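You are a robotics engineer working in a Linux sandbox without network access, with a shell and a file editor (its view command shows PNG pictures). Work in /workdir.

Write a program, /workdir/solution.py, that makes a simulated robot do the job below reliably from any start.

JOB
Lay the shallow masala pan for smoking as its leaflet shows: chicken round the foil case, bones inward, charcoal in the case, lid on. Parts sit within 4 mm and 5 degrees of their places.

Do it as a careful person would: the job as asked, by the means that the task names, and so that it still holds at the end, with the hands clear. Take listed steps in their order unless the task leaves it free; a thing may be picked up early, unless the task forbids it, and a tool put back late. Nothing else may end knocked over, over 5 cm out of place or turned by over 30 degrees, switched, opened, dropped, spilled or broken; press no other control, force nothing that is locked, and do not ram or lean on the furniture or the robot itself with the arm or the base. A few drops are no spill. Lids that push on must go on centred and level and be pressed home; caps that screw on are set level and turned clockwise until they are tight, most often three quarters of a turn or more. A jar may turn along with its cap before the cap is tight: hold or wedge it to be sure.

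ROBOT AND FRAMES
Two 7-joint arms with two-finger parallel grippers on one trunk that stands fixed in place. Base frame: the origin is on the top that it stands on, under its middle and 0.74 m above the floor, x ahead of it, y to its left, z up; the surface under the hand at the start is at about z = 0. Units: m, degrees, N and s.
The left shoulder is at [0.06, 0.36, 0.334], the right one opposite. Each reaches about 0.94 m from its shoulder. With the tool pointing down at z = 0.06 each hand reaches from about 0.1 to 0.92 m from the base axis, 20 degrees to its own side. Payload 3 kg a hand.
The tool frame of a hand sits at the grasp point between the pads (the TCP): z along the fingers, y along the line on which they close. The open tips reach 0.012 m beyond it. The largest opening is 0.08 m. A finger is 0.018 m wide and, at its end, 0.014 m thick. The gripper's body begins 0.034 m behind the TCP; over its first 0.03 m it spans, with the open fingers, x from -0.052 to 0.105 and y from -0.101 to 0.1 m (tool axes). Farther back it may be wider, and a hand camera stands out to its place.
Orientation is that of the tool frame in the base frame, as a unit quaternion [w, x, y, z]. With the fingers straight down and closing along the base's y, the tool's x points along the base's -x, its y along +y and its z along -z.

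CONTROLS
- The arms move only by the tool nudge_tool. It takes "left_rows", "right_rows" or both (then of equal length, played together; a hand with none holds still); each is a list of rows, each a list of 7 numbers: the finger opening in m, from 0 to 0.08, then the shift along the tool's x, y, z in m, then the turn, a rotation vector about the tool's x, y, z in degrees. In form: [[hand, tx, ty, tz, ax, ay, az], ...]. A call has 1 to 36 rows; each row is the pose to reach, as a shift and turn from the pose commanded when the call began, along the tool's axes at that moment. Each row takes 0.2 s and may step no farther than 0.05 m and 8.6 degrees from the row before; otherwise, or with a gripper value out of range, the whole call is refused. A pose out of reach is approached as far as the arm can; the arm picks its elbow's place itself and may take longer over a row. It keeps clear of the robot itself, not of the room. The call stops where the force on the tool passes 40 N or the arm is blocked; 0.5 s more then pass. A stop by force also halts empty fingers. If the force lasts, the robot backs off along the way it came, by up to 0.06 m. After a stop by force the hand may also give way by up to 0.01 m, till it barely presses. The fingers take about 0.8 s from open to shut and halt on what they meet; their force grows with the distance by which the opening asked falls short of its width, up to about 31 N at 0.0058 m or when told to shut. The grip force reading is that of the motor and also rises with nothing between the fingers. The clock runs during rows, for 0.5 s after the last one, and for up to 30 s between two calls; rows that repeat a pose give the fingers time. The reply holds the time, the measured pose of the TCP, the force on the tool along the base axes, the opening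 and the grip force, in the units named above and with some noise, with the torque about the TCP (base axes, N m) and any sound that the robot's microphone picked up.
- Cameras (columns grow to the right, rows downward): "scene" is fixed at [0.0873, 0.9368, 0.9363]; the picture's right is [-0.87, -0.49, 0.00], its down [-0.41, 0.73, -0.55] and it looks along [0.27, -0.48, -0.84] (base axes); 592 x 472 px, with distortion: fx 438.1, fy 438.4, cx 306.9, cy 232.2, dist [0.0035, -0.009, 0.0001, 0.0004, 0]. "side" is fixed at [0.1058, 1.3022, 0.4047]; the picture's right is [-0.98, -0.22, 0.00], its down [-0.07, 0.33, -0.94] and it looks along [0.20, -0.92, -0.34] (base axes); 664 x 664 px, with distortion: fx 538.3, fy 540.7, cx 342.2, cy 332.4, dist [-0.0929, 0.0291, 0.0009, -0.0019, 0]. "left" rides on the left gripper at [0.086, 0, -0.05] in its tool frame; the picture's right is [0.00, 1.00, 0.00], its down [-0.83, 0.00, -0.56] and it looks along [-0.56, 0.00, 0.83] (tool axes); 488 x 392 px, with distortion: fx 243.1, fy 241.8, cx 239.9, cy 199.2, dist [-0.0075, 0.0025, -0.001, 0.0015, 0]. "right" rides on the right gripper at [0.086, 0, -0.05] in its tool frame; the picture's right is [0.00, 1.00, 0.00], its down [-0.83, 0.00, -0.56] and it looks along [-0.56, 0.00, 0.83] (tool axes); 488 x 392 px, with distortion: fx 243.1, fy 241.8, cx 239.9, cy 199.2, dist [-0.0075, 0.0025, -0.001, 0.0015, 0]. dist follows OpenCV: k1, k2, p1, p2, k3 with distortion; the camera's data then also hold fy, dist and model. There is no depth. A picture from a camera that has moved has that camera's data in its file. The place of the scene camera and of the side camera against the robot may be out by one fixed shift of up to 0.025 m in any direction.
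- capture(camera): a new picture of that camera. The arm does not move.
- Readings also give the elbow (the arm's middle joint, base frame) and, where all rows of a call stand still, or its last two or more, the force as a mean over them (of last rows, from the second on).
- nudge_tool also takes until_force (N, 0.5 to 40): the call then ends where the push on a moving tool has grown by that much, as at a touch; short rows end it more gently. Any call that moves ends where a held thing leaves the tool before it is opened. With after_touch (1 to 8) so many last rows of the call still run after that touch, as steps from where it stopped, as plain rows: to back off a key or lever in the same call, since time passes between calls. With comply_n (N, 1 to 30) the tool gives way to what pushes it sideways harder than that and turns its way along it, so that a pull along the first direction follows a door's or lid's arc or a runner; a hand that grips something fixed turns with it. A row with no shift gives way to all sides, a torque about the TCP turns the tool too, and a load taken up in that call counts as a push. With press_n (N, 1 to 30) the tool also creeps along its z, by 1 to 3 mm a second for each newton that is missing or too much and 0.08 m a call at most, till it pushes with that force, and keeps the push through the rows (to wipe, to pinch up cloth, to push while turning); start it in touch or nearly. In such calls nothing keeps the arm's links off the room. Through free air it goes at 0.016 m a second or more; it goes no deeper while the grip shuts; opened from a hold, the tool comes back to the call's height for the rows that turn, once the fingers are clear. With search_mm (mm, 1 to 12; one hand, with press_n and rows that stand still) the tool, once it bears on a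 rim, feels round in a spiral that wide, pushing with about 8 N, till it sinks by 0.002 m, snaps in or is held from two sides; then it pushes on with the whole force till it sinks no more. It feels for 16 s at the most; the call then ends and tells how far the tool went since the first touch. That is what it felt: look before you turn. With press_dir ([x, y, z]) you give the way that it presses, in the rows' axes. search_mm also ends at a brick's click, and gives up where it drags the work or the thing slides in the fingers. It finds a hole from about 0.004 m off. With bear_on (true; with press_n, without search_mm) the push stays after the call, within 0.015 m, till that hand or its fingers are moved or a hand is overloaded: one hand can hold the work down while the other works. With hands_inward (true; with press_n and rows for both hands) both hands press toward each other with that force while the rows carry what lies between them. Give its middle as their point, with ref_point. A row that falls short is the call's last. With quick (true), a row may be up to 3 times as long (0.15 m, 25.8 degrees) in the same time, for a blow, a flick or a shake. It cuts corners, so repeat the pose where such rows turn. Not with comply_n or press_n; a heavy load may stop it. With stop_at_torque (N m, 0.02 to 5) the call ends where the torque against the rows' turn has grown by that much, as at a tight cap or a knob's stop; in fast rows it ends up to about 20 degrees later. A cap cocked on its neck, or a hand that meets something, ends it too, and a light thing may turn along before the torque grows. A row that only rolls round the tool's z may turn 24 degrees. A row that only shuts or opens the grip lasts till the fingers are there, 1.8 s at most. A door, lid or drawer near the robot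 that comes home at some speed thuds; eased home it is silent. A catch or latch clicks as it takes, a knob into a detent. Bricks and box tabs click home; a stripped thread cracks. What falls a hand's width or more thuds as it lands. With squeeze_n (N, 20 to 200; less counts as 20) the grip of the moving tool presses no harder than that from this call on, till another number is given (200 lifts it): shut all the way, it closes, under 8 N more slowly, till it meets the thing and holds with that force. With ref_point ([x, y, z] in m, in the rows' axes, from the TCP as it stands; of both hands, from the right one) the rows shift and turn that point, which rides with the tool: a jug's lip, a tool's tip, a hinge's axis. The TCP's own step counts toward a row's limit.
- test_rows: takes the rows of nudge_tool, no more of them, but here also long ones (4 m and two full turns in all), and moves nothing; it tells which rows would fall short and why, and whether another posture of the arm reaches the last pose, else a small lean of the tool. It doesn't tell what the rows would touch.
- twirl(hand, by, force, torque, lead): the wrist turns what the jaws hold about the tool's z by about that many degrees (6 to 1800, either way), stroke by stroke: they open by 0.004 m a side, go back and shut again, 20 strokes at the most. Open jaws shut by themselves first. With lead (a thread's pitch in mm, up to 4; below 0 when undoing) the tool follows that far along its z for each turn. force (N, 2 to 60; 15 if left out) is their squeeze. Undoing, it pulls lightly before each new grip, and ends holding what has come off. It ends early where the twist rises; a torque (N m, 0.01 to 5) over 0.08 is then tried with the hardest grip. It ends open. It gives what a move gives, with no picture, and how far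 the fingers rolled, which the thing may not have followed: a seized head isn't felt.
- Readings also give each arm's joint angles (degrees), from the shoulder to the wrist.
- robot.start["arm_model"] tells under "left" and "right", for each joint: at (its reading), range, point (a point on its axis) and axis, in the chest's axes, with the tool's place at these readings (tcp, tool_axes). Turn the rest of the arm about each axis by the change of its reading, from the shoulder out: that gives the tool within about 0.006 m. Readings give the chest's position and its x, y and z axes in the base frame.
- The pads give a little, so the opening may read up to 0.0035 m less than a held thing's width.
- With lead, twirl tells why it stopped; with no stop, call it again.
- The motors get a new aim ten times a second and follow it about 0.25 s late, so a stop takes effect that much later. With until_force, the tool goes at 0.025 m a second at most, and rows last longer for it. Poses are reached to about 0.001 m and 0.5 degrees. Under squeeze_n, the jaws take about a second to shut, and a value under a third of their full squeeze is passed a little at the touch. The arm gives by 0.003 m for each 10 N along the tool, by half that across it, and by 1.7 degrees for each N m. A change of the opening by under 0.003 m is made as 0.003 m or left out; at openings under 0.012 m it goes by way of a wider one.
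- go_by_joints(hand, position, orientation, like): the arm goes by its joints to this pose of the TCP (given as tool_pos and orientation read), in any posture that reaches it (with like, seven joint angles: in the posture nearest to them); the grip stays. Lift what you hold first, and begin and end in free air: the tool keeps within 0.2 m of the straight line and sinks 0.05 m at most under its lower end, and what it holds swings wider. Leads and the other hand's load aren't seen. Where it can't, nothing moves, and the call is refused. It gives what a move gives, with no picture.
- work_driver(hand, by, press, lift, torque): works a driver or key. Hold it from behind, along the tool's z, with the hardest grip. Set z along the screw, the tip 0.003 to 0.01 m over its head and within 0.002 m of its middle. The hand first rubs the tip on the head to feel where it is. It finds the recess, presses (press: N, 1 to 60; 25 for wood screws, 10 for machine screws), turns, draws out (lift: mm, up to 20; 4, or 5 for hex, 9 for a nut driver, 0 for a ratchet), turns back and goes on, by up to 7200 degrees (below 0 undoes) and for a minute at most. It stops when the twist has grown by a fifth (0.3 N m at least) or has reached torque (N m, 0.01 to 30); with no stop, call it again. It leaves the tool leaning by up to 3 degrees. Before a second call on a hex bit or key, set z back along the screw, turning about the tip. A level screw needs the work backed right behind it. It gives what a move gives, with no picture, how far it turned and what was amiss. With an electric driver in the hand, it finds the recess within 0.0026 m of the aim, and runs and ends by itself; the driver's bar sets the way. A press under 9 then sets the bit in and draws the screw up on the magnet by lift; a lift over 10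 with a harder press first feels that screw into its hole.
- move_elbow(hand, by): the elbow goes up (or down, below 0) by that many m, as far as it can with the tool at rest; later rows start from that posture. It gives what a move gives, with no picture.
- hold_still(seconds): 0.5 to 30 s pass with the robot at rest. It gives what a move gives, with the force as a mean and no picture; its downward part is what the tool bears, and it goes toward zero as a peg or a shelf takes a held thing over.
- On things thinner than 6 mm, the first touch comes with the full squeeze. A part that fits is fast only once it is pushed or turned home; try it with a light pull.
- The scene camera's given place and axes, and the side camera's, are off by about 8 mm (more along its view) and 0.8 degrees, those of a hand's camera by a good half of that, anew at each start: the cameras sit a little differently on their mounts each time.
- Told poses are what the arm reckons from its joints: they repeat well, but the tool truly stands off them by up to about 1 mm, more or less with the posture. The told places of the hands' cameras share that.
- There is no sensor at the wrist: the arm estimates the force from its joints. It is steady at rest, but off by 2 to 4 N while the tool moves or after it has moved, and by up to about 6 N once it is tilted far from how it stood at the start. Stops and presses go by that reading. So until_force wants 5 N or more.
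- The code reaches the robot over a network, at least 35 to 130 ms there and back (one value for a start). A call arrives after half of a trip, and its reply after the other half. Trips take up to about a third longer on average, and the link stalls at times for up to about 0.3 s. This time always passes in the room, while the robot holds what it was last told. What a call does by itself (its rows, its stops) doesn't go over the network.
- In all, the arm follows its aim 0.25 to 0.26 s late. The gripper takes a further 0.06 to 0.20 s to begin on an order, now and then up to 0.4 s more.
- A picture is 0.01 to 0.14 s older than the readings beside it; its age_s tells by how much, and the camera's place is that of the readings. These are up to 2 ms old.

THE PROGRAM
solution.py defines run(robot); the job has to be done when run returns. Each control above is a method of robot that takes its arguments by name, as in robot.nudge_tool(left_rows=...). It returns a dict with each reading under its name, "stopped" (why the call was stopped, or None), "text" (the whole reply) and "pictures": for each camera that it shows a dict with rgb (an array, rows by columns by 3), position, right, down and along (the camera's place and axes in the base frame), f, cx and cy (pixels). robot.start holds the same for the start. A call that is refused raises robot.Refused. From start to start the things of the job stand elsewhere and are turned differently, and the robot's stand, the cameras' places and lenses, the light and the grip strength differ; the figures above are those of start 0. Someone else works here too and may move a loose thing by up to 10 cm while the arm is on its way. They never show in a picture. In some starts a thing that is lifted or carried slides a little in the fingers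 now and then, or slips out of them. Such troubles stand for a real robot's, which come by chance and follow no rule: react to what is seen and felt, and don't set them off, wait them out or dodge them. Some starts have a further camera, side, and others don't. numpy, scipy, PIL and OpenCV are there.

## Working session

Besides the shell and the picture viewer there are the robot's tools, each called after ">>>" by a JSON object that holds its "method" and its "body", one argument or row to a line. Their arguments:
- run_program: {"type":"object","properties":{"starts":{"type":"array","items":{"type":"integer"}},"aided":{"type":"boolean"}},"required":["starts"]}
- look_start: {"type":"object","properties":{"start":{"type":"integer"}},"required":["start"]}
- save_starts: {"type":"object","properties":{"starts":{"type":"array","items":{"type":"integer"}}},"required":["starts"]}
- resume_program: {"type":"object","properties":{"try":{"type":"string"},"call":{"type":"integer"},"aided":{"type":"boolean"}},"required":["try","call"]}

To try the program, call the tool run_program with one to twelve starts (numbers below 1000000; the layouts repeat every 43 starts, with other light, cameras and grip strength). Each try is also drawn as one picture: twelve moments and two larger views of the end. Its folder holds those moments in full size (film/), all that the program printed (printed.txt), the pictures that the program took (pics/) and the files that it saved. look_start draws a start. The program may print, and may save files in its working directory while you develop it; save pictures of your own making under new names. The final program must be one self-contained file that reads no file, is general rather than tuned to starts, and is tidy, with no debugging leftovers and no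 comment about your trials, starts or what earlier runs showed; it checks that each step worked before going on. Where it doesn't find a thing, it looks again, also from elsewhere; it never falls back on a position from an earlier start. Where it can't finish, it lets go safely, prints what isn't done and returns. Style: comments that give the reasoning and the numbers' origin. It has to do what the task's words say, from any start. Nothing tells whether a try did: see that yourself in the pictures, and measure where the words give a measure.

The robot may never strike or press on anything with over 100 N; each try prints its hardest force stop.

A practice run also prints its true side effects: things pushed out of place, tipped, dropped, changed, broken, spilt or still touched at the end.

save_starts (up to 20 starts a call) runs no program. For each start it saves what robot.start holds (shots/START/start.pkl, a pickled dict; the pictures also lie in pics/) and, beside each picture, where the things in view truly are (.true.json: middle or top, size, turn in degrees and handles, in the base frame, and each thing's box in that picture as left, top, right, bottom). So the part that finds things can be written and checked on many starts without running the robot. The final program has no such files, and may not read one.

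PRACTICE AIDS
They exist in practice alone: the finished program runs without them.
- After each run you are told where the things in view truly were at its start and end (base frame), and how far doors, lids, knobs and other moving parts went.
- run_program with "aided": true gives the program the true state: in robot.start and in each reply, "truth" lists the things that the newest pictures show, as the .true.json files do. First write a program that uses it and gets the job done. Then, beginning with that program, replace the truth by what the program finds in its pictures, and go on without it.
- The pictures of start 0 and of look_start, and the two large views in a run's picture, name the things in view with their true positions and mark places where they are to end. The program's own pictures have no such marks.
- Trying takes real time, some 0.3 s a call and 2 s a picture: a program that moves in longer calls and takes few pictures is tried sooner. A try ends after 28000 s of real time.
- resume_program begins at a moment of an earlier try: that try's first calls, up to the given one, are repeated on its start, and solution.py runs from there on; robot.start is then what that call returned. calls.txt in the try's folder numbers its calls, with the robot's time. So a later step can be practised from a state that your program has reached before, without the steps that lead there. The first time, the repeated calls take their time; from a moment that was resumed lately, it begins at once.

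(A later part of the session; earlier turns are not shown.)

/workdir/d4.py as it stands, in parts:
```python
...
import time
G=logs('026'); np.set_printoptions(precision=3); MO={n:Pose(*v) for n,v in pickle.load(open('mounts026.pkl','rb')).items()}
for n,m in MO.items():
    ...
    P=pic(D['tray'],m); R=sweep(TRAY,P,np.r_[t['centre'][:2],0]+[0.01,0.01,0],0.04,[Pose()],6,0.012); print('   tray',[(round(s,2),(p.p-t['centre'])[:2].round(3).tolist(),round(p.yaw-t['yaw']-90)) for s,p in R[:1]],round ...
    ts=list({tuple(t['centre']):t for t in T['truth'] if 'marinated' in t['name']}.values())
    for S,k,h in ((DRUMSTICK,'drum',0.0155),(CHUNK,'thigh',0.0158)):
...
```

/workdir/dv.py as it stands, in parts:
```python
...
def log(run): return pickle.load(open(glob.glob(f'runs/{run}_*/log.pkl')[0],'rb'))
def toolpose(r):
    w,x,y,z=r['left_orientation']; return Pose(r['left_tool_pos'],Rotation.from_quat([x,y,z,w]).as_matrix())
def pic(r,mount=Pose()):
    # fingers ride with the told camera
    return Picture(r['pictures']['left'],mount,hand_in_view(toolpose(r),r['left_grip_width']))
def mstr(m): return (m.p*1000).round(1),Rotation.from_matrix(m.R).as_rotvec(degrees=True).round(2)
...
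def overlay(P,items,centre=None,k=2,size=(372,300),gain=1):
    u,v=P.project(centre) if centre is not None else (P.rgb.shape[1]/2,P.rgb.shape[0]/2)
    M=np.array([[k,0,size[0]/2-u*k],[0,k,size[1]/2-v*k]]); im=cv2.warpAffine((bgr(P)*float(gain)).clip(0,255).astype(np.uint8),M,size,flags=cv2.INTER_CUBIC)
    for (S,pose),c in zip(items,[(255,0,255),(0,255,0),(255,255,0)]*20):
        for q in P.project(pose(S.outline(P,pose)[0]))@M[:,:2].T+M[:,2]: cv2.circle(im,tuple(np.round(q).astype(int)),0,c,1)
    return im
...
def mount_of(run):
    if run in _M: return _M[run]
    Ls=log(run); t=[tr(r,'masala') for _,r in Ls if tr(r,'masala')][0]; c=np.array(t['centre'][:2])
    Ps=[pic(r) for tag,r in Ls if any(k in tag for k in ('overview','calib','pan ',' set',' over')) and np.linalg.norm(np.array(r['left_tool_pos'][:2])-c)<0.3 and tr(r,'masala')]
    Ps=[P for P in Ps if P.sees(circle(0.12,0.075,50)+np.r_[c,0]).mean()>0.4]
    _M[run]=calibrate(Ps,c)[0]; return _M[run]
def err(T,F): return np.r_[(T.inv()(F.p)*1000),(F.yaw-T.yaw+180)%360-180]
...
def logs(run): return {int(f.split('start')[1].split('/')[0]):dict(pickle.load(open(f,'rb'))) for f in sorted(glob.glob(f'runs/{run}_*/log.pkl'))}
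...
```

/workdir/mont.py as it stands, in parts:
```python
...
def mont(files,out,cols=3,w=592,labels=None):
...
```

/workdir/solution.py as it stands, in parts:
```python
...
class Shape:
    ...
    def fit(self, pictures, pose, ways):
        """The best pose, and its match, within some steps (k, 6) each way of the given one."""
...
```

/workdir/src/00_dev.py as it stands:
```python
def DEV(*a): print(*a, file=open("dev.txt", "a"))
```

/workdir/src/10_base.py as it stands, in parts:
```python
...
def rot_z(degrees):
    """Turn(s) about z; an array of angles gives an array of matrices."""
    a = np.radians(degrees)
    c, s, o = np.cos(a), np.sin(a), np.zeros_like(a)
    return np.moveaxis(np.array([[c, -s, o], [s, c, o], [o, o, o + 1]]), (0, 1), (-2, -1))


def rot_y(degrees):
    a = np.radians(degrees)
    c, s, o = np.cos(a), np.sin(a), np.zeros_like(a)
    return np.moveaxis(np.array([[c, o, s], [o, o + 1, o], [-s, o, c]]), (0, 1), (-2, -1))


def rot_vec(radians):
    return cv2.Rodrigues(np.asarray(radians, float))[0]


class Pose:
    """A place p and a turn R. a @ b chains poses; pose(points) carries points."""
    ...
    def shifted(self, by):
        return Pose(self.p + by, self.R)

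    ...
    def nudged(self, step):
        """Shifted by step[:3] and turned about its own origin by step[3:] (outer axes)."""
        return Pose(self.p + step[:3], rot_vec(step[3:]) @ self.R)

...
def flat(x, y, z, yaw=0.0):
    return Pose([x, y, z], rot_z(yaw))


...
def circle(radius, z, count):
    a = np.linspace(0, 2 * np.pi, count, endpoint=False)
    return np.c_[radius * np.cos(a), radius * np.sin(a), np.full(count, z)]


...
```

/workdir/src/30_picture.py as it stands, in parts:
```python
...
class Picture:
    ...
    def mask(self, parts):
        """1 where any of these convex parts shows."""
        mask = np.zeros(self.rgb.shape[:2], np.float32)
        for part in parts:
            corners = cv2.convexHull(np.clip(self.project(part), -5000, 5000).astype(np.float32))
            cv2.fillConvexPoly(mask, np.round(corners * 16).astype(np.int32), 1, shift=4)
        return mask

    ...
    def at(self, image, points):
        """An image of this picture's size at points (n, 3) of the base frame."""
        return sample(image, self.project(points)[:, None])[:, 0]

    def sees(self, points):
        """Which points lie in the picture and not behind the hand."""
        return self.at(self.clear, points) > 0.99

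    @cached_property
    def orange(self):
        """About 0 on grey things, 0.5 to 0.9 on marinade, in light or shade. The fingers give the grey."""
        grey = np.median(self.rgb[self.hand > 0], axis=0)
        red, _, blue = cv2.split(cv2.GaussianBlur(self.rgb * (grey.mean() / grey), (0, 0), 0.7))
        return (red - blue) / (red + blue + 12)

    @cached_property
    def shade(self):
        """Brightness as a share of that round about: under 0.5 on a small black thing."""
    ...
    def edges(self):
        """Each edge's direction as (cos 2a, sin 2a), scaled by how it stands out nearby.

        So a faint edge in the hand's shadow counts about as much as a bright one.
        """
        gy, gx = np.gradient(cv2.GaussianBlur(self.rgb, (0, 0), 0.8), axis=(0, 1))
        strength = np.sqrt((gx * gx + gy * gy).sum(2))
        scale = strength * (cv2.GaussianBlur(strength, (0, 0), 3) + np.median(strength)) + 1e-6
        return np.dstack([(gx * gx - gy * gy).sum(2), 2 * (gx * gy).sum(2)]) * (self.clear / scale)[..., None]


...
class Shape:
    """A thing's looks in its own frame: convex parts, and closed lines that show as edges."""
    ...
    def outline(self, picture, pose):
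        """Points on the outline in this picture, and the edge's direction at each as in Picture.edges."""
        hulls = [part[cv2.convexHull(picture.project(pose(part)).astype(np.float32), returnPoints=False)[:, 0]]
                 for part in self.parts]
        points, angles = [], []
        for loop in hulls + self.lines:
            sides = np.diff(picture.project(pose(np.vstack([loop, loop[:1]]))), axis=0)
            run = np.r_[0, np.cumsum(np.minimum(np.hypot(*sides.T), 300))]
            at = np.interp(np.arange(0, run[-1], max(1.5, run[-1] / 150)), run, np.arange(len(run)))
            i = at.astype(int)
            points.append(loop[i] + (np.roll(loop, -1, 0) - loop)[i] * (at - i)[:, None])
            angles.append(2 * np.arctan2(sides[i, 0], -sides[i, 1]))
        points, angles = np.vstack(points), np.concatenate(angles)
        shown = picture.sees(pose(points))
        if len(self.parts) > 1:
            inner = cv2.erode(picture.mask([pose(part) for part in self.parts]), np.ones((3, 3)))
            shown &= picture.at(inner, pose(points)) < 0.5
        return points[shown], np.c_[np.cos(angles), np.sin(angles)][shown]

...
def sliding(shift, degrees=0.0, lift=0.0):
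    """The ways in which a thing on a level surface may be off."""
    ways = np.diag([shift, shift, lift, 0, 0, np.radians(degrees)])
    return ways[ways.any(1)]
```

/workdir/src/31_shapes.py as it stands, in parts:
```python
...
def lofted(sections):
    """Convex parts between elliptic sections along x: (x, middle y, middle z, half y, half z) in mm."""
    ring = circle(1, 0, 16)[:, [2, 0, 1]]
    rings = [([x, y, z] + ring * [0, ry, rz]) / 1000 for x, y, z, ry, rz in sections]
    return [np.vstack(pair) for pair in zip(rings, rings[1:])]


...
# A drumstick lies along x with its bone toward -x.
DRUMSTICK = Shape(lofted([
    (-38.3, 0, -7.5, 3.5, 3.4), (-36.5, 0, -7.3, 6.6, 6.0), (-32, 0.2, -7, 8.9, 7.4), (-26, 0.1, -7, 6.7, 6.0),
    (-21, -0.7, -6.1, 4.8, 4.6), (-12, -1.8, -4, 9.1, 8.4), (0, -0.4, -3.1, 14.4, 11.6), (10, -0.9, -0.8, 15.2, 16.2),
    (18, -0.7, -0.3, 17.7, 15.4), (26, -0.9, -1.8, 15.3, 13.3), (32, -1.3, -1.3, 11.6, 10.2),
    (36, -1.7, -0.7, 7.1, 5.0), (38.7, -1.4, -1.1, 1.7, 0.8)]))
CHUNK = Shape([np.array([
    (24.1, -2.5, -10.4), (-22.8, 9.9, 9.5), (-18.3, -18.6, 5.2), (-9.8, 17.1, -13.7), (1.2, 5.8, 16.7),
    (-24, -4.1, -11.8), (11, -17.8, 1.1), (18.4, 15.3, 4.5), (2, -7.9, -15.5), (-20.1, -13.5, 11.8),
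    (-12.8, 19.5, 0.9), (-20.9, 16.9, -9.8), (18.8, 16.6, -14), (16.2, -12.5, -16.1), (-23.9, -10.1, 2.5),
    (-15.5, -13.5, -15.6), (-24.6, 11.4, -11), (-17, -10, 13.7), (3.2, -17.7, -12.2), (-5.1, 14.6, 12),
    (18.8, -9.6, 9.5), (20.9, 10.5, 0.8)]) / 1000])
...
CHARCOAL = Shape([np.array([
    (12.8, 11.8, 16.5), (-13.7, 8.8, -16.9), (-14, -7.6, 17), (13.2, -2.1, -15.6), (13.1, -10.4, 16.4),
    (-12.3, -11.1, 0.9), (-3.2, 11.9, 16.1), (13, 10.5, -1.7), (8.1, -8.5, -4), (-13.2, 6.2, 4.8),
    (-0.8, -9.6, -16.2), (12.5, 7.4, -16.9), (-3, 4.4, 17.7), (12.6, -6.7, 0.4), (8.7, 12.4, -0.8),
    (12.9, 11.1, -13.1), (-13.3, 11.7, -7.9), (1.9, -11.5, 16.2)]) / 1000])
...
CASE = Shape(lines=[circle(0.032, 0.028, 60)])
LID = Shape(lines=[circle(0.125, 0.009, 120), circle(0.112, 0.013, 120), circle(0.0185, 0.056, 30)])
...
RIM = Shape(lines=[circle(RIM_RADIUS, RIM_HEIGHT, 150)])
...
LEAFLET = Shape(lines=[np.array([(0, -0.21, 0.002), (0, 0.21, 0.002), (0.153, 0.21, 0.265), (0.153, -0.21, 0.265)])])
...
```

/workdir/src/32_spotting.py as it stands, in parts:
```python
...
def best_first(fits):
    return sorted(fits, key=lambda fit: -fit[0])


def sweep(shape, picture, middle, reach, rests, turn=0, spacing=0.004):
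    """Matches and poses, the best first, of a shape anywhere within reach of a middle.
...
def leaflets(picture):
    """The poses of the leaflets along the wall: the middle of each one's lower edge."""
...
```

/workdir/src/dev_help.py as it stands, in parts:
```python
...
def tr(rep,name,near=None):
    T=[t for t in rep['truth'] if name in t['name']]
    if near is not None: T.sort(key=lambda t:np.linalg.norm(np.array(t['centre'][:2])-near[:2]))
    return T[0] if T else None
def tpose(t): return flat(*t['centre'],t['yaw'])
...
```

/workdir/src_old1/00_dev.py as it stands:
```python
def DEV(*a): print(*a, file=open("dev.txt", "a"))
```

```bash
cd /workdir; cat > d5.py <<'EOF'
from dv import *
import time
def edges(self,k):
    rgb=cv2.GaussianBlur(self.rgb,(0,0),0.8)
    if k:
        l=np.log(rgb+12); rgb=np.dstack([l,k*(l[...,0]-l[...,2])]) if k>0 else l
    gy, gx = np.gradient(rgb, axis=(0, 1))
    strength = np.sqrt((gx * gx + gy * gy).sum(2))
    scale = strength * (cv2.GaussianBlur(strength, (0, 0), 3) + np.median(strength)) + 1e-9
    return np.dstack([(gx * gx - gy * gy).sum(2), 2 * (gx * gy).sum(2)]) * (self.clear / scale)[..., None]
G=logs('026'); MO={n:Pose(*v) for n,v in pickle.load(open('mounts026.pkl','rb')).items()}
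cases=[]
for run in ('020','019'):
    m=mount_of(run)
    for tag,r in log(run):
        kind=tag.split()[-1]
        if not(tag[0].isdigit() or tag.startswith('pan')) or kind in('up','over','near','round'): continue
        ts=[t for t in r['truth'] if 'marinated' in t['name']]
        ts.sort(key=lambda t:np.linalg.norm(np.array(t['centre'][:2])-r['left_tool_pos'][:2]))
        if not tag.startswith('pan'):
            ts=ts[:1]
            if kind=='set' and 'pre' not in tag: ts=[t for t in r['truth'] if 'marinated' in t['name'] and np.linalg.norm(np.array(t['centre'])-last)<0.004]
            if ts: last=np.array(ts[0]['centre'])
        if ts: cases.append(('tray near' if 'pre' in tag or kind in('hover','low') else 'shut' if kind=='shut' else 'pan far' if tag.startswith('pan') else 'pan near',r,m,ts))
for n,m in MO.items(): r=G[n]['tray']; cases.append(('tray far',r,m,[t for t in r['truth'] if 'marinated' in t['name']]))
for k in (0,-1,1.5,3):
    rng=np.random.default_rng(0); R={}
    for grp,r,m,ts in cases:
        P=pic(r,m); P.edges=edges(P,k)
        for t in ts:
            S=DRUMSTICK if 'drum' in t['name'] else CHUNK; T=tpose(t); T.p[2]=(0.0195 if S is DRUMSTICK else 0.0198)+0.004*(t['centre'][2]>0.0215)
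            sc,F=S.fit([P],T.nudged(np.r_[rng.uniform(-1,1,2)*0.005,0,0,0,rng.uniform(-.15,.15)]),sliding(0.008,14))
            f=0
            if grp!='pan far':
                a=rng.uniform(0,360); f,F2=S.fit([P],T.shifted(rot_z(a)@[0.03,0,0]),sliding(0.012,14))
                if min(np.linalg.norm(F2.p[:2]-u['centre'][:2]) for u in r['truth'])<0.005: f=0
            R.setdefault((t['name'][10:15],grp),[]).append(np.r_[err(T,F)[[0,1,3]],sc,f])
    print('k',k)
    for key,v in sorted(R.items()):
        v=np.array(v); print('  ',key,len(v),'mean',v.mean(0).round(1)[:3],'sd',v.std(0).round(1)[:3],'max',abs(v).max(0).round(1)[:3],'true',np.percentile(v[:,3],[0,50]).round(2),'false',np.percentile(v[:,4],[50,100]).round(2))
EOF
python3 d5.py
```

```text
k 0
   ('drums', 'pan far') 12 mean [0.3 0.7 1.1] sd [0.5 0.4 0.5] max [1.  1.7 2. ] true [0.79 0.94] false [0. 0.]
   ('drums', 'pan near') 24 mean [-0.2  0.8  0.3] sd [0.7 0.4 0.7] max [1.6 1.7 1.5] true [0.67 0.88] false [0.28 0.46]
   ('drums', 'shut') 6 mean [1.2 1.5 2.5] sd [0.7 0.3 1.7] max [2.1 2.  6. ] true [0.68 0.71] false [0.26 0.69]
   ('drums', 'tray far') 48 mean [-0.6  0.4  0.2] sd [1.  0.6 0.6] max [3.1 1.8 2.3] true [0.66 1.28] false [0.3 0.5]
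   ('drums', 'tray near') 24 mean [0.1 0.3 0.4] sd [0.3 0.5 0.4] max [0.7 1.5 1.1] true [0.72 0.86] false [0.25 0.45]
   ('thigh', 'pan far') 6 mean [1.1 0.4 0. ] sd [1.4 0.5 1.8] max [4.1 1.1 3.5] true [0.78 0.86] false [0. 0.]
   ('thigh', 'pan near') 6 mean [ 0.4  0.5 -0.6] sd [0.4 0.6 1. ] max [1.1 1.2 1.8] true [0.95 1.08] false [0.34 0.46]
   ('thigh', 'shut') 3 mean [ 0.7  0.2 -1. ] sd [0.8 1.4 2.4] max [1.8 2.1 4.4] true [0.62 0.78] false [0.26 0.43]
   ('thigh', 'tray far') 24 mean [-0.2  0.6  0.7] sd [0.8 0.5 1.1] max [1.8 1.4 3.7] true [1.12 1.87] false [0.52 0.76]
   ('thigh', 'tray near') 27 mean [-0.1 -0.3  0.5] sd [0.4 0.5 1.4] max [0.8 1.1 6.5] true [0.6  1.08] false [0.34 0.73]
k -1
   ('drums', 'pan far') 12 mean [0.5 0.9 1. ] sd [0.4 0.4 0.3] max [1.1 1.9 1.4] true [0.81 0.9 ] false [0. 0.]
   ('drums', 'pan near') 24 mean [-0.4  0.8  0.4] sd [0.7 0.4 0.8] max [1.9 1.8 1.6] true [0.72 0.94] false [0.3  0.53]
   ('drums', 'shut') 6 mean [0.8 1.7 2.1] sd [0.8 0.5 0.9] max [2.2 2.3 3.7] true [0.68 0.78] false [0.29 0.78]
   ('drums', 'tray far') 48 mean [-0.8  0.5  0.3] sd [1.  0.6 0.6] max [3.1 1.9 2.1] true [0.75 1.18] false [0.32 0.49]
   ('drums', 'tray near') 24 mean [-0.   0.4  0.4] sd [0.3 0.5 0.5] max [0.8 1.4 1.3] true [0.78 0.9 ] false [0.25 0.44]
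   ('thigh', 'pan far') 6 mean [1.3 0.4 0.2] sd [1.4 0.5 1.9] max [4.3 1.2 3.8] true [0.82 0.86] false [0. 0.]
   ('thigh', 'pan near') 6 mean [ 0.2  0.6 -0.3] sd [0.5 0.6 1.1] max [1.1 1.3 2. ] true [0.96 1.15] false [0.36 0.39]
   ('thigh', 'shut') 3 mean [ 0.6  0.1 -0.4] sd [0.8 1.6 2.7] max [1.7 2.2 4.1] true [0.68 0.78] false [0.28 0.42]
   ('thigh', 'tray far') 24 mean [-0.1  0.7  0.4] sd [0.7 0.5 0.9] max [1.6 1.7 2.6] true [1.19 1.67] false [0.49 0.82]
   ('thigh', 'tray near') 27 mean [-0.1 -0.3  0.2] sd [0.4 0.4 1.5] max [1.  1.1 6.8] true [0.69 1.1 ] false [0.4  0.69]Traceback (most recent call last):
  File "/workdir/d5.py", line 35, in <module>
    a=rng.uniform(0,360); f,F2=S.fit([P],T.shifted(rot_z(a)@[0.03,0,0]),sliding(0.012,14))
                               ~~~~~^^^^^^^^^^^^^^^^^^^^^^^^^^^^^^^^^^^^^^^^^^^^^^^^^^^^^^
  File "src/30_picture.py", line 146, in fit
    matches = self.match(pictures, pose, steps, blur)
  File "src/30_picture.py", line 129, in match
    points, directions = self.outline(picture, pose)
                         ~~~~~~~~~~~~^^^^^^^^^^^^^^^
  File "src/30_picture.py", line 112, in outline
    points.append(loop[i] + (np.roll(loop, -1, 0) - loop)[i] * (at - i)[:, None])
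                  ~~~~^^^
IndexError: index 9 is out of bounds for axis 0 with size 9
```

```bash
cd /workdir; python3 - <<'EOF'
s=open('src/30_picture.py').read()
s=s.replace("""            at = np.interp(np.arange(0, run[-1], max(1.5, run[-1] / 150)), run, np.arange(len(run)))
""","""            at = np.interp(np.linspace(0, run[-1], int(min(run[-1] / 1.5, 150)), endpoint=False), run, range(len(run)))
""")
open('src/30_picture.py','w').write(s)
EOF
sed -i 's/for k in (0,-1,1.5,3):/for k in (1.5,3):/' d5.py; python3 d5.py
```

```text
k 1.5
   ('drums', 'pan far') 12 mean [0.4 0.9 0.6] sd [0.8 0.4 0.5] max [1.5 2.  1.5] true [0.79 0.85] false [0. 0.]
   ('drums', 'pan near') 24 mean [-0.5  0.8  0.5] sd [0.8 0.4 0.6] max [2.1 1.8 1.3] true [0.73 0.96] false [0.27 0.54]
   ('drums', 'shut') 6 mean [0.3 1.6 1.6] sd [0.6 0.4 0.5] max [1.2 2.3 2.2] true [0.72 0.84] false [0.29 0.84]
   ('drums', 'tray far') 48 mean [-0.8  0.6  0.3] sd [0.9 0.6 0.6] max [2.7 2.1 2. ] true [1.   1.18] false [0.31 0.47]
   ('drums', 'tray near') 24 mean [-0.1  0.4  0.4] sd [0.3 0.5 0.3] max [1.  1.5 1.1] true [0.99 1.07] false [0.25 0.46]
   ('thigh', 'pan far') 6 mean [0.8 0.5 1.7] sd [0.4 0.7 0.9] max [1.3 1.5 2.6] true [0.77 0.84] false [0. 0.]
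   ('thigh', 'pan near') 6 mean [ 0.2  0.6 -0.3] sd [0.5 0.6 0.8] max [1.1 1.2 1.4] true [0.95 1.15] false [0.34 0.4 ]
   ('thigh', 'shut') 3 mean [-0.1 -0.5 -0.7] sd [0.3 1.  2.5] max [0.5 1.8 3.4] true [0.82 0.84] false [0.3  0.46]
   ('thigh', 'tray far') 24 mean [0.  0.7 0.1] sd [0.7 0.5 0.8] max [1.6 1.6 2. ] true [1.3  1.53] false [0.5  0.83]
   ('thigh', 'tray near') 27 mean [-0.1 -0.4  0.2] sd [0.4 0.5 0.8] max [0.8 1.4 2.1] true [0.71 1.17] false [0.38 0.68]
k 3
   ('drums', 'pan far') 12 mean [0.5 1.3 1.1] sd [1.  0.5 0.9] max [1.6 2.2 2.8] true [0.74 0.79] false [0. 0.]
   ('drums', 'pan near') 24 mean [-0.6  0.9  0.5] sd [0.7 0.4 0.5] max [2.  1.8 1.6] true [0.67 0.91] false [0.26 0.54]
   ('drums', 'shut') 6 mean [0.  1.7 1.5] sd [0.3 0.4 0.3] max [0.5 2.4 2.1] true [0.77 0.86] false [0.28 0.96]
   ('drums', 'tray far') 48 mean [-0.8  0.6  0.3] sd [0.8 0.6 0.6] max [2.4 2.1 1.5] true [1.   1.21] false [0.31 0.45]
   ('drums', 'tray near') 24 mean [-0.2  0.5  0.5] sd [0.3 0.5 0.3] max [1.1 1.4 1.4] true [1.06 1.14] false [0.25 0.48]
   ('thigh', 'pan far') 6 mean [ 0.7  0.9 -0.9] sd [0.4 0.9 4.5] max [1.5 2.1 8.2] true [0.72 0.85] false [0. 0.]
   ('thigh', 'pan near') 6 mean [ 0.4  0.6 -0.2] sd [0.7 0.5 0.9] max [1.4 1.1 1.8] true [0.93 1.12] false [0.35 0.4 ]
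   ('thigh', 'shut') 3 mean [-0.3 -0.5 -1. ] sd [0.3 0.9 3.1] max [0.7 1.8 4.8] true [0.81 0.85] false [0.35 0.47]
   ('thigh', 'tray far') 24 mean [ 0.1  0.7 -0.1] sd [0.7 0.5 0.8] max [1.4 1.5 1.9] true [1.3 1.5] false [0.51 0.85]
   ('thigh', 'tray near') 27 mean [-0.2 -0.4 -0.1] sd [0.4 0.5 0.8] max [0.8 1.5 1.5] true [0.76 1.19] false [0.39 0.65]
```

```bash
cd /workdir; python3 - <<'EOF'
s=open('src/30_picture.py').read()
a=s.index("    @cached_property\n    def orange"); b=s.index("    @cached_property\n    def edges")
s=s[:a]+s[b:]
s=s.replace('''        So a faint edge in the hand's shadow counts about as much as a bright one.
        """
        gy, gx = np.gradient(cv2.GaussianBlur(self.rgb, (0, 0), 0.8), axis=(0, 1))
''','''        So a faint edge in the hand's shadow counts about as much as a bright one. Red against
        blue is a fourth channel: it marks the marinade's border, and no shadow changes it.
        """
        logs = np.log(cv2.GaussianBlur(self.rgb, (0, 0), 0.8) + 12)
        gy, gx = np.gradient(np.dstack([logs, 1.5 * (logs[..., 0] - logs[..., 2])]), axis=(0, 1))
''').replace("np.median(strength)) + 1e-6","np.median(strength)) + 1e-9")
open('src/30_picture.py','w').write(s)
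EOF
cat > d6.py <<'EOF'
from dv import *
import time
G=logs('026'); np.set_printoptions(precision=3); MO={n:Pose(*v) for n,v in pickle.load(open('mounts026.pkl','rb')).items()}
def rot_x(d): return rot_vec([np.radians(d),0,0])
LY=Pose([0,0,0.0116],rot_x(92))
CASE2=Shape(lines=[circle(0.032,0.028,60),circle(0.0205,0.003,60)])
def show(R,t,n=2): return ' '.join(f"{s:.2f}@{np.linalg.norm(p.p[:2]-t['centre'][:2])*1000:.1f}" for s,p in R[:n])
for n,D in G.items():
    m=MO.get(n,Pose()); P0=pic(D['overview']); P=pic(D['overview'],m); T=dict(truth=[t for r in D.values() for t in r['truth']]); t0=time.time()
    mid=np.array([0.35,0.3,0]); ways = np.array([[0.03, 0, 0, 0, 0, 0], [0, 0.03, 0, 0, 0, 0], [0, 0, 0, 0, 0, np.radians(5)]])
    F=[]
    for s,p in best_first(LEAFLET.fit([P0], flat(0.53, y, 0), ways) for y in np.arange(-0.7, 1.0, 0.05)):
        if all(abs(p.p[1]-o.p[1])>0.42 for _,o in F): F.append((s,p))
    print(n,'leaf',[(round(s,2),round(float(p.p[1]),2)) for s,p in F],'pan',show(sweep(RIM,P0,mid,0.7,[Pose()]),tr(T,'masala')),'lid',show(sweep(LID,P,mid,0.7,[Pose()]),tr(T,'lid')),round(time.time()-t0,1))
    if n not in MO: continue
    lf=leaflets(P); cover=P.mask([p(LEAFLET.lines[0]) for p in lf]); pan=np.array(tr(T,'masala')['centre']); lid=np.array(tr(T,'lid')['centre'])
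    def free(p): return P.at(cover,p[None])[0]<0.5 and np.hypot(*(p-pan)[:2])>0.14 and np.hypot(*(p-lid)[:2])>0.135
    o='   '
    for S in (CASE,CASE2):
        t=tr(T,'case'); c=np.r_[t['centre'][:2],0]; o+=' case '+show([r for r in sweep(S,P,mid,0.7,[Pose()]) if free(r[1].p)],t)+' near '+show(sweep(S,pic(D['case'],m),c,0.1,[Pose()]),t)
    t=tr(T,'lid'); o+=' lid '+show(sweep(LID,pic(D['lid'],m),np.r_[t['centre'][:2],0],0.05,[Pose()]),t); print(o)
    t=tr(T,'charcoal'); o='    coal'
    for k in ('coal a','coal b'):
        Q=pic(D[k],m); R=sweep(CHARCOAL,Q,np.r_[t['centre'][:2],0]+[0.01,0,0],0.03,[LY],15); o+=f" {show(R,t)} {err(tpose(t),R[0][1])[3]:.0f}"
        o+=' others '+str([round(sweep(CHARCOAL,Q,np.r_[t['centre'][:2],0],0.02,[r],15)[0][0],2) for r in (Pose([0,0,0.0116],rot_x(-90)),Pose([0,0,0.0135],rot_y(90)),Pose([0,0,0.0135],rot_y(-90)),Pose([0,0,0.017]),Pose([0,0,0.017],rot_x(180)))])
    print(o)
EOF
python3 d6.py
```

```text
172 leaf [(1.67, -0.37), (1.35, 0.64), (0.45, 0.09)] pan 1.37@7.7 0.52@302.9 lid 1.17@3.1 0.80@316.0 3.2
    case 0.79@3.4 0.69@581.6 near 1.21@1.8 0.26@70.6 case 0.84@4.1 0.74@363.4 near 1.11@0.9 0.18@92.8 lid 1.54@0.4
    coal 1.61@0.3 1 others [1.71, 1.12, 1.17, 1.27, 1.15] 1.63@1.0 0 others [1.46, 1.19, 1.36, 1.18, 1.04]
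176 leaf [(2.0, 0.77), (1.99, -0.28), (0.52, 0.14), (0.0, -0.74)] pan 2.17@4.6 0.78@309.1 lid 1.42@1.1 0.81@312.2 2.7
    case 1.07@1.3 0.81@306.1 near 1.17@0.7 0.35@93.1 case 1.38@1.1 0.77@230.4 near 1.25@0.4 0.30@93.2 lid 1.73@0.4
    coal 1.90@0.5 -1 others [1.73, 1.1, 1.21, 1.17, 1.09] 1.94@1.7 -1 others [1.43, 1.15, 1.54, 1.0, 0.99]
179 leaf [(1.95, -0.38), (1.57, 0.63), (0.44, 0.07)] pan 2.07@6.4 0.56@292.8 lid 1.18@0.6 0.80@295.1 2.8
    case 1.18@2.1 0.83@458.0 near 1.33@1.4 0.48@100.5 case 1.36@1.1 0.69@454.0 near 1.27@1.2 0.23@61.2 lid 1.71@1.0
    coal 2.14@0.8 -0 others [2.05, 1.34, 1.45, 1.25, 1.09] 1.98@1.8 0.56@35.9 1 others [1.42, 1.28, 1.45, 0.89, 0.88]
187 leaf [(1.94, -0.39), (1.43, 0.64), (0.46, 0.22)] pan 1.50@18.0 0.92@313.6 lid 1.49@0.5 0.82@317.4 2.7
    case 0.98@15.4 0.85@319.3 near 1.15@1.6 0.38@95.9 case 1.28@0.7 0.69@179.8 near 1.16@1.4 0.28@98.8 lid 1.77@0.4
    coal 2.16@0.8 0.60@32.8 -0 others [2.05, 1.34, 1.2, 1.24, 1.35] 2.07@0.7 0.82@27.0 1 others [2.01, 1.17, 1.25, 1.66, 1.73]
189 leaf [(2.08, -0.38), (1.93, 0.64), (0.5, 0.08)] pan 2.20@3.3 0.67@266.6 lid 1.47@0.7 0.94@293.5 2.9
    case 1.00@3.8 0.82@384.8 near 1.33@2.5 0.36@96.6 case 1.23@1.4 0.67@333.2 near 1.28@2.3 0.35@95.4 lid 1.85@1.3
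    coal 2.19@1.0 -1 others [2.19, 1.43, 1.33, 1.37, 1.44] 2.25@1.9 -1 others [1.72, 1.23, 1.65, 1.37, 1.33]
201 leaf [(1.57, 0.24), (0.82, 0.67), (0.67, -0.19), (0.0, -0.74)] pan 1.65@10.5 1.05@250.3 lid 0.89@25.1 0.78@312.9 2.9
204 leaf [(1.42, 0.25), (1.18, 0.68), (0.7, -0.18), (0.0, -0.74)] pan 1.89@6.0 0.96@244.4 lid 1.22@8.9 0.82@289.2 2.8
205 leaf [(1.61, 0.75), (1.57, -0.27), (0.47, 0.18), (0.0, -0.74)] pan 1.44@3.7 0.65@734.6 lid 1.24@0.9 0.69@292.8 2.7
    case 0.77@427.2 0.77@434.7 near 1.41@1.5 0.20@107.2 case 0.76@364.7 0.76@153.0 near 1.12@0.5 0.19@62.5 lid 1.56@0.4
    coal 1.74@0.8 -1 others [1.56, 1.09, 1.19, 1.08, 0.93] 1.61@1.0 1 others [1.31, 0.96, 1.09, 1.13, 1.12]
208 leaf [(1.85, -0.39), (1.46, 0.65), (0.42, 0.07)] pan 1.58@13.1 0.68@313.4 lid 1.28@0.3 0.85@320.9 2.8
    case 0.99@16.7 0.81@647.5 near 1.23@1.4 0.50@94.6 case 1.30@1.1 0.75@673.8 near 1.31@1.0 0.43@94.9 lid 1.75@0.8
    coal 1.82@0.8 0.52@34.4 -1 others [1.97, 1.23, 1.24, 1.3, 1.28] 1.94@0.2 1 others [1.88, 1.33, 1.17, 1.46, 1.57]
212 leaf [(1.88, -0.38), (1.65, 0.62), (0.43, 0.07)] pan 1.98@4.7 0.66@303.4 lid 1.28@1.4 0.79@312.7 2.8
    case 0.75@14.7 0.74@463.7 near 1.43@0.7 0.33@71.7 case 0.85@4.3 0.80@96.0 near 1.16@0.9 0.36@102.1 lid 1.64@1.4
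    coal 1.74@0.7 0 others [1.72, 1.07, 1.09, 1.09, 0.99] 1.89@1.9 0 others [1.85, 1.14, 1.16, 1.63, 1.71]
```

```bash
cd /workdir; df -h . | tail -1; du -sh runs; cat > d7.py <<'EOF'
from dv import *
rng=np.random.default_rng(0); ims=[]
for run in ('020','019'):
    m=mount_of(run); D=dict(log(run))
    for i in ['0','1','2','3','4','5','6','7','8','6pre','case']:
        a=D.get(i+' shut') or D.get(i+' round')
        if a is None or i+' over' not in D: continue
        S,nm=(CASE,'case') if i=='case' else (DRUMSTICK,'drum') if i<'6' else (CHUNK,'thigh')
        if i=='case': continue
        o=f'{run} {i}'
        for k in ('over','near'):
            r=D[i+' '+k]; tool=toolpose(r); t=tr(r,nm,tool.p); T=tpose(t); P=pic(r,m); T.p[2]-=0.0000
            ways=np.zeros((3,6)); ways[0,:3]=tool.R[:,0]*0.008; ways[1,:3]=tool.R[:,2]*0.008; ways[2,3:]=tool.R[:,1]*np.radians(15)
            s,F=S.fit([P],T.nudged(rng.uniform(-.6,.6,3)@ways),ways); e=Rotation.from_matrix(T.R.T@F.R).as_rotvec(degrees=True)
            s2,F2=S.fit([P],T,sliding(0.004,6)); 
            o+=f" | {k} tilt {t['tilt']} {s:.2f} {err(T,F)[:3].round(1)} p {e[1]:.1f} flat {s2:.2f} {err(T,F2)[[0,1,3]].round(1)}"
            if k=='over' and run=='020' and i in ('0','3','6','6pre'): ims.append(overlay(P,[(S,F),(RIM,flat(*tr(r,'masala')['centre'][:2],0))],None,1,(488,392),1.4))
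        print(o)
mont(ims,'v/a.png',4,488,['']*9)
EOF
python3 d7.py
```

```text
/dev/vda        252G  2.6G   79G   4% /
731M	runs
020 0 | over tilt 2 0.81 [-1.6  0.1 -5.1] p 2.2 flat 0.74 [0.9 0.9 1. ] | near tilt 2 0.66 [-5.2  0.3 -6.7] p -6.8 flat 0.75 [-0.5  1.5  2. ]
020 1 | over tilt 0 0.84 [-1.8 -0.  -5.4] p -1.1 flat 0.81 [0.6 1.  0.6] | near tilt 0 0.56 [ 0.7 -0.  -1.2] p 2.6 flat 0.82 [-0.   0.8  0. ]
020 2 | over tilt 0 0.74 [-1.5  0.  -6.1] p -0.4 flat 0.66 [-0.1  0.5  2.3] | near tilt 1 0.70 [-1.2 -0.  -2.1] p -2.5 flat 0.59 [0.4 0.1 1.3]
020 3 | over tilt 0 0.76 [-1.5  0.  -4.2] p -3.1 flat 0.88 [ 1.2  0.7 -0.1] | near tilt 0 0.41 [-0.4  0.  -4.7] p 4.9 flat 0.58 [ 0.1  1.3 -0.3]
020 4 | over tilt 0 0.63 [-0.8 -0.  -6. ] p 0.5 flat 0.68 [ 0.8  0.4 -0. ] | near tilt 0 0.52 [-0.1  0.  -1. ] p -6.3 flat 0.77 [ 1.   0.9 -0.2]
020 5 | over tilt 1 0.69 [-1.2  0.  -5.4] p 7.3 flat 0.73 [ 0.6  1.  -0.2] | near tilt 0 0.78 [-0.6  0.  -5.5] p 13.4 flat 0.83 [-0.   1.2  2. ]
020 6 | over tilt 1 0.99 [-0.6 -0.  -2.5] p -3.4 flat 0.76 [ 0.4 -0.1  2.1] | near tilt 1 0.82 [ 0.2 -0.   1.2] p 2.0 flat 0.81 [-0.1  0.3 -2. ]
020 7 | over tilt 0 0.68 [ 0.5  0.  -0.6] p 1.6 flat 0.75 [ 0.5 -0.1 -1.8] | near tilt 0 0.81 [ 0.3  0.  -1.3] p -0.4 flat 0.83 [ 0.5 -0.7 -1.1]
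020 8 | over tilt 0 0.87 [-1.9  0.  -2.8] p -10.9 flat 0.84 [ 0.3 -0.7 -1.9] | near tilt 0 0.72 [-1.3  0.  -6.5] p 0.1 flat 0.98 [-1.3  0.1  0.2]
020 6pre | over tilt 0 0.85 [ 0.1 -4.  -3. ] p -0.1 flat 0.84 [ 2.8 -0.6 -5.3] | near tilt 1 0.94 [-0.   3.2  1.9] p -0.3 flat 0.86 [-1.1 -0.4 -1.3]
019 0 | over tilt 1 0.58 [-1.8  0.1 -5.3] p 3.2 flat 0.74 [0.7 1.  1.6] | near tilt 1 0.61 [ 0.1  0.  -1.6] p 5.6 flat 0.68 [ 0.6 -0.5 -1.1]
019 1 | over tilt 1 0.55 [-2.  -0.  -4.6] p 1.8 flat 0.72 [0.1 0.7 1.7] | near tilt 1 0.51 [-0.9 -0.  -3.4] p 1.4 flat 0.63 [0.1 0.8 0.7]
019 2 | over tilt 1 0.52 [-0.2  0.  -4.4] p 7.6 flat 0.65 [0.9 1.7 2.1] | near tilt 1 0.55 [-3.7  0.1 -7.4] p -4.1 flat 0.77 [1.3 1.9 1.9]
019 3 | over tilt 0 0.63 [-1.2 -0.  -3.3] p 7.8 flat 0.81 [-0.2  1.1  0.3] | near tilt 0 0.53 [-0.7 -0.  -0.7] p -4.7 flat 0.83 [-0.4  1.1  0.4]
019 4 | over tilt 0 0.49 [-4.6  0.1 -3.1] p -16.0 flat 0.66 [0.9 2.  0.2] | near tilt 0 0.48 [ 0.2 -0.  -4.7] p 13.3 flat 0.83 [0.2 1.2 0.3]
019 5 | over tilt 1 0.58 [-0.2  0.  -7.6] p 10.0 flat 0.59 [1.4 0.7 0.2] | near tilt 1 0.83 [-0.6  0.  -1.1] p -2.1 flat 0.80 [ 0.  -0.  -0.1]
019 6pre | over tilt 0 0.81 [-0.  -1.8 -1.5] p -0.0 flat 0.86 [-0.4 -0.3 -0.7] | near tilt 0 0.89 [-0.  -1.9 -1. ] p -0.0 flat 0.91 [ 0.1 -1.3 -0.4]
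```

View /workdir/v/a.png

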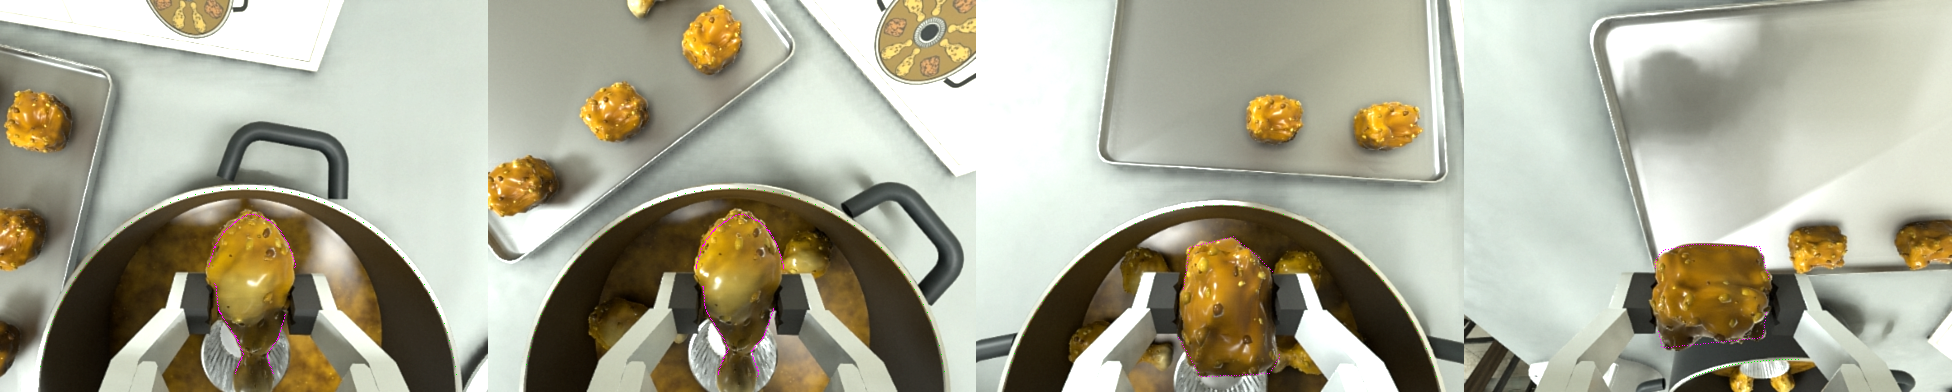

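```bash
cd /workdir; python3 - <<'EOF'
s=open('src/31_shapes.py').read()
old=s[s.index("DRUMSTICK = Shape(lofted(["):s.index("CHUNK = Shape")]
new='''DRUMSTICK = Shape(lofted([
    (-38.3, 0.6, -7.5, 3.5, 3.4), (-36.5, 0.6, -7.3, 6.6, 6.0), (-32, 0.7, -7, 8.9, 7.4), (-26, 0.6, -7, 6.7, 6.0),
    (-21, -0.2, -6.1, 4.8, 4.6), (-12, -1.2, -4, 9.1, 8.4), (0, 0.2, -3.1, 14.4, 11.6), (10, -0.2, -0.8, 15.2, 16.2),
    (18, 0.1, -0.3, 17.7, 15.4), (26, -0.1, -1.8, 15.3, 13.3), (32, -0.5, -1.3, 11.6, 10.2),
    (36, -0.8, -0.7, 7.1, 5.0), (38.7, -0.5, -1.1, 1.7, 0.8)]))
'''
open('src/31_shapes.py','w').write(s.replace(old,new))
EOF
cat > d8.py <<'EOF'
from dv import *
rng=np.random.default_rng(0); ims=[]
TILT=rot_vec(np.radians([5.4,4.3,0]))
for run in ('023','025','021'):
    m=mount_of(run if run!='021' else '020'); print(run,mstr(m))
    for tag,r in log(run):
        if not (tag.startswith('rest') or tag.startswith('stand') or tag in('coal1 off','coal1 set','coal2 hover','coal2 low','coal2 off','coal2 set')): continue
        t=tr(r,'charcoal')
        if not t or t['tilt']>15: continue
        P=pic(r,m); T=tpose(t); A=CHARCOAL.fit([P],T,sliding(0.004,8)); B=CHARCOAL.fit([P],T@Pose(R=TILT),sliding(0.004,8))
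        w=np.vstack([sliding(0.004,8),np.r_[0,0,0,T.R@np.radians([5.4,4.3,0])*1.3]]); C=CHARCOAL.fit([P],T@Pose(R=rot_vec(np.radians([2.7,2.1,0]))),w)
        fl=CHARCOAL.fit([P],T@flat(0,0,0,180),sliding(0.004,15))[0]
        k=Rotation.from_matrix(flat(0,0,0,C[1].yaw).R.T@C[1].R).as_rotvec(degrees=True)@[0.78,0.62,0]
        print(f"{tag:14s} tilt {t['tilt']} up {A[0]:.2f} {err(T,A[1])[[0,1,3]].round(1)} tilted {B[0]:.2f} {err(T,B[1])[[0,1,3]].round(1)} free {k:.1f} flip {fl:.2f}")
        if len(ims)<8 and tag.startswith('rest'): ims.append(overlay(P,[(CHARCOAL,A[1]),(CHARCOAL,B[1])],T.p,2,(300,300),1.6))
mont(ims,'v/a.png',4,300,['']*9)
EOF
python3 d8.py
```

```text
023 (array([-0.8,  1. , -7.6]), array([-0.3 , -0.02, -0.04]))
coal1 off      tilt 7 up 1.48 [ 1.1 -0.7  8.2] tilted 1.72 [ 0.4 -0.8  0.2] free 5.8 flip 1.18
coal1 set      tilt 7 up 1.79 [ 0.9 -0.5  5. ] tilted 1.97 [ 0.3 -0.9  0.8] free 5.1 flip 0.99
coal2 hover    tilt 7 up 1.69 [ 1.  -0.6  3.2] tilted 1.92 [ 0.3 -0.5 -0.9] free 5.3 flip 1.05
coal2 low      tilt 7 up 1.78 [ 0.7 -0.2  3.3] tilted 1.92 [ 0.2 -0.5 -0.1] free 4.1 flip 1.03
rest 2 0.0003  tilt 7 up 0.71 [1.6 2.7 6.7] tilted 0.68 [ 0.9 -0.8  2.5] free -0.2 flip 0.54
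rest 0 0.0003  tilt 7 up 0.81 [ 0.7 -1.   6.4] tilted 0.76 [ 0.1 -1.5  2.4] free 0.0 flip 0.51
rest 1 0.0003  tilt 7 up 0.76 [ 0.8 -0.5  6.1] tilted 0.72 [ 0.7 -0.7  4.1] free 1.1 flip 0.46
rest 2 0.0003  tilt 7 up 0.73 [ 0.9 -0.3  7.4] tilted 0.63 [-1.1  2.6 -3.3] free -2.0 flip 0.55
rest 3 0.0003  tilt 7 up 0.74 [ 1.  -0.2  7.7] tilted 0.75 [ 0.7 -1.   2.1] free -0.3 flip 0.38
rest 4 0.0003  tilt 7 up 0.86 [ 1.  -0.9  3.9] tilted 0.78 [ 0.4 -1.5 -0.2] free 1.6 flip 0.55
rest 6 0.0003  tilt 7 up 0.75 [ 0.9 -0.5  3.5] tilted 0.71 [ 0.6 -0.9 -0.2] free 3.0 flip 0.56
rest 0 0.001   tilt 7 up 0.80 [ 0.9 -0.1  5.9] tilted 0.80 [ 0.5 -0.5  1.5] free 6.8 flip 0.58
rest 1 0.001   tilt 7 up 0.87 [ 1.  -0.6  6.4] tilted 0.84 [ 0.4 -1.   1.1] free 3.1 flip 0.50
rest 2 0.001   tilt 7 up 0.78 [ 1.  -1.1  6.1] tilted 0.76 [ 0.5 -1.6  0.7] free 5.0 flip 0.55
rest 3 0.001   tilt 7 up 0.79 [ 1.2 -1.   5.8] tilted 0.75 [ 0.9 -1.4  1.8] free 6.9 flip 0.49
rest 4 0.001   tilt 7 up 0.81 [ 1.2 -0.4  5.8] tilted 0.74 [ 0.6 -1.1 -0.1] free 10.3 flip 0.53
rest 6 0.001   tilt 0 up 0.72 [-0.7 -1.6 -0.6] tilted 0.67 [-0.8 -0.4 -8.6] free -5.1 flip 0.63
rest 0 -0.0005 tilt 0 up 0.74 [ 0.3 -1.  -1. ] tilted 0.68 [ 0.3  0.7 -8.6] free 7.0 flip 0.55
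rest 1 -0.0005 tilt 7 up 0.74 [ 1.  -0.2  6.8] tilted 0.71 [ 0.6 -0.3  3.3] free 6.8 flip 0.47
rest 2 -0.0005 tilt 7 up 0.81 [ 0.5 -0.5  5.8] tilted 0.75 [ 0.1 -0.8  0.7] free 0.4 flip 0.52
rest 3 -0.0005 tilt 7 up 0.83 [ 0.9 -0.3  6.3] tilted 0.79 [ 0.3 -0.9  0.9] free 8.1 flip 0.54
rest 4 -0.0005 tilt 7 up 0.80 [ 0.7 -1.1  5. ] tilted 0.81 [ 0.3 -1.8  0.7] free 4.8 flip 0.48
rest 6 -0.0005 tilt 7 up 0.90 [ 0.9 -0.6  5.1] tilted 0.90 [ 0.6 -1.1  2.1] free 6.8 flip 0.49
rest 0 0.0003  tilt 7 up 0.73 [ 0.9 -0.4  3.8] tilted 0.72 [ 0.5 -1.  -2. ] free 1.2 flip 0.54
rest 1 0.0003  tilt 7 up 0.75 [ 0.3 -0.1  5.4] tilted 0.64 [-0.1 -0.6  0.9] free 1.3 flip 0.38
rest 2 0.0003  tilt 7 up 0.77 [ 1.2 -0.5  5. ] tilted 0.71 [ 0.6 -1.2  0.4] free 1.0 flip 0.55
rest 3 0.0003  tilt 7 up 0.69 [1.  0.  6.4] tilted 0.68 [ 0.6 -0.4  1.9] free 2.4 flip 0.51
rest 4 0.0003  tilt 7 up 0.69 [ 0.1 -0.7  1.8] tilted 0.69 [-0.1 -1.2  1.2] free 2.4 flip 0.49
rest 6 0.0003  tilt 4 up 0.66 [ 1.1 -0.2  3.1] tilted 0.57 [ 2.7 -0.3  6.9] free 4.9 flip 0.45
025 (array([-1.9, -1.1,  7.7]), array([ 0.21, -0.03, -0.  ]))
coal1 off      tilt 7 up 1.49 [0.4 2.4 6.7] tilted 1.54 [-0.4  2.1  1.1] free 3.4 flip 0.83
coal1 set      tilt 7 up 1.93 [0.3 1.3 5.2] tilted 2.20 [-0.1  0.8  1.1] free 4.9 flip 1.05
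coal2 hover    tilt 7 up 1.60 [0.5 0.4 4.5] tilted 2.24 [ 0.1  0.7 -1.1] free 5.8 flip 1.17
coal2 low      tilt 7 up 1.59 [0.3 1.  4. ] tilted 2.10 [-0.1  0.8 -0.2] free 5.4 flip 0.98
rest 0         tilt 0 up 0.95 [-0.1  1.   0.1] tilted 0.71 [ 0.1  0.2 -1.7] free -1.5 flip 0.44
rest 1         tilt 0 up 0.98 [-0.   0.1  0.1] tilted 0.72 [ 0.5 -0.7 -1.9] free -1.2 flip 0.46
rest 2         tilt 0 up 0.97 [-0.2  0.7  0.9] tilted 0.71 [-0.2 -0.4 -1.5] free -2.6 flip 0.46
rest 3         tilt 0 up 1.01 [-0.1  0.1  0.3] tilted 0.73 [-0.2 -0.7 -2.8] free -0.3 flip 0.47
rest 4         tilt 0 up 1.06 [-0.7  0.3  1.1] tilted 0.77 [-0.9 -0.7 -2.2] free -2.1 flip 0.54
rest 5         tilt 0 up 1.06 [ 0.3  0.  -0.2] tilted 0.80 [ 0.1 -0.5 -4.6] free -1.3 flip 0.52
rest 6         tilt 0 up 1.01 [-0.   0.4 -0.3] tilted 0.73 [ 0.  -0.4 -2.8] free -2.9 flip 0.49
rest 7         tilt 0 up 0.96 [-0.6  0.5  0.2] tilted 0.69 [-0.5 -0.2 -1.6] free -2.0 flip 0.42
rest 8         tilt 0 up 1.03 [-0.7  0.4  0.1] tilted 0.81 [-1.  -0.  -4.8] free -2.6 flip 0.52
rest 9         tilt 0 up 1.04 [-0.2  0.7  0.1] tilted 0.76 [-0.3 -0.4 -3.8] free -1.8 flip 0.50
rest 10        tilt 0 up 0.96 [-0.1  0.8  0.7] tilted 0.67 [-0.2 -0.3 -2.7] free -1.8 flip 0.45
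rest 11        tilt 0 up 0.96 [-0.2  0.7 -0.9] tilted 0.72 [ 0.2 -0.2 -1.6] free -2.5 flip 0.47
rest 12        tilt 0 up 0.91 [-0.7  0.6  0.3] tilted 0.66 [-0.6 -0.2 -2. ] free -3.5 flip 0.42
rest 13        tilt 0 up 1.07 [-0.4  0.1  0.2] tilted 0.84 [-0.3 -0.8 -2. ] free -2.1 flip 0.53
rest 14        tilt 7 up 0.97 [0.3 1.1 4.1] tilted 1.01 [-0.1  0.7 -0.2] free 3.8 flip 0.49
021 (array([-4.2,  1.5, -1.3]), array([-0.11, -0.03, -0.58]))
coal1 off      tilt 7 up 1.32 [ 0.6 -1.1  5. ] tilted 1.82 [ 0.1 -1.9  0.3] free 6.2 flip 1.09
coal1 set      tilt 7 up 1.71 [ 0.7 -0.5  6. ] tilted 2.01 [ 0.2 -0.9  1.7] free 6.2 flip 1.11
stand 180 80   tilt 7 up 1.28 [ 1.1 -1.4  5.3] tilted 1.98 [ 0.4 -0.3 -0. ] free 6.6 flip 1.20
stand 180 40   tilt 7 up 1.86 [ 0.9 -0.   6.1] tilted 2.03 [ 0.3 -0.5  1.5] free 6.2 flip 1.05
stand 90 80    tilt 7 up 1.44 [-0.4 -0.9  1.8] tilted 1.79 [-0.2  0.3 -0. ] free 6.3 flip 1.14
stand 90 40    tilt 7 up 1.24 [-0.9 -0.5 -1.3] tilted 1.93 [-0.9  0.5 -0.2] free 5.7 flip 0.80
stand 0 80     tilt 7 up 1.57 [ 1.5 -0.2 -2.6] tilted 1.82 [0.8 0.9 0.1] free 6.8 flip 1.14
stand 0 40     tilt 7 up 1.35 [ 1.4  1.3 -3.8] tilted 1.87 [ 0.5  1.6 -0.2] free 7.1 flip 0.91
stand -90 80   tilt 7 up 1.67 [ 1.5 -1.  -3.1] tilted 2.04 [ 0.9 -0.  -0.1] free 5.2 flip 0.99
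stand -90 40   tilt 7 up 1.63 [ 0.8 -0.3 -5.8] tilted 2.03 [ 0.9  0.5 -0.3] free 7.3 flip 0.78
coal2 hover    tilt 7 up 1.77 [ 0.8 -0.7 -4.7] tilted 1.94 [ 0.7  0.1 -0.3] free 5.4 flip 0.86
coal2 low      tilt 7 up 1.76 [ 1.  -0.7 -5.3] tilted 1.94 [ 0.9  0.2 -0.4] free 5.8 flip 0.73
coal2 off      tilt 7 up 0.93 [ 0.5 -1.1 -5.3] tilted 0.99 [ 0.4 -0.3 -0.4] free 6.2 flip 0.30
coal2 set      tilt 7 up 0.90 [ 0.7 -1.1 -4.3] tilted 1.01 [ 0.8 -0.2  1.4] free 5.9 flip 0.57
```

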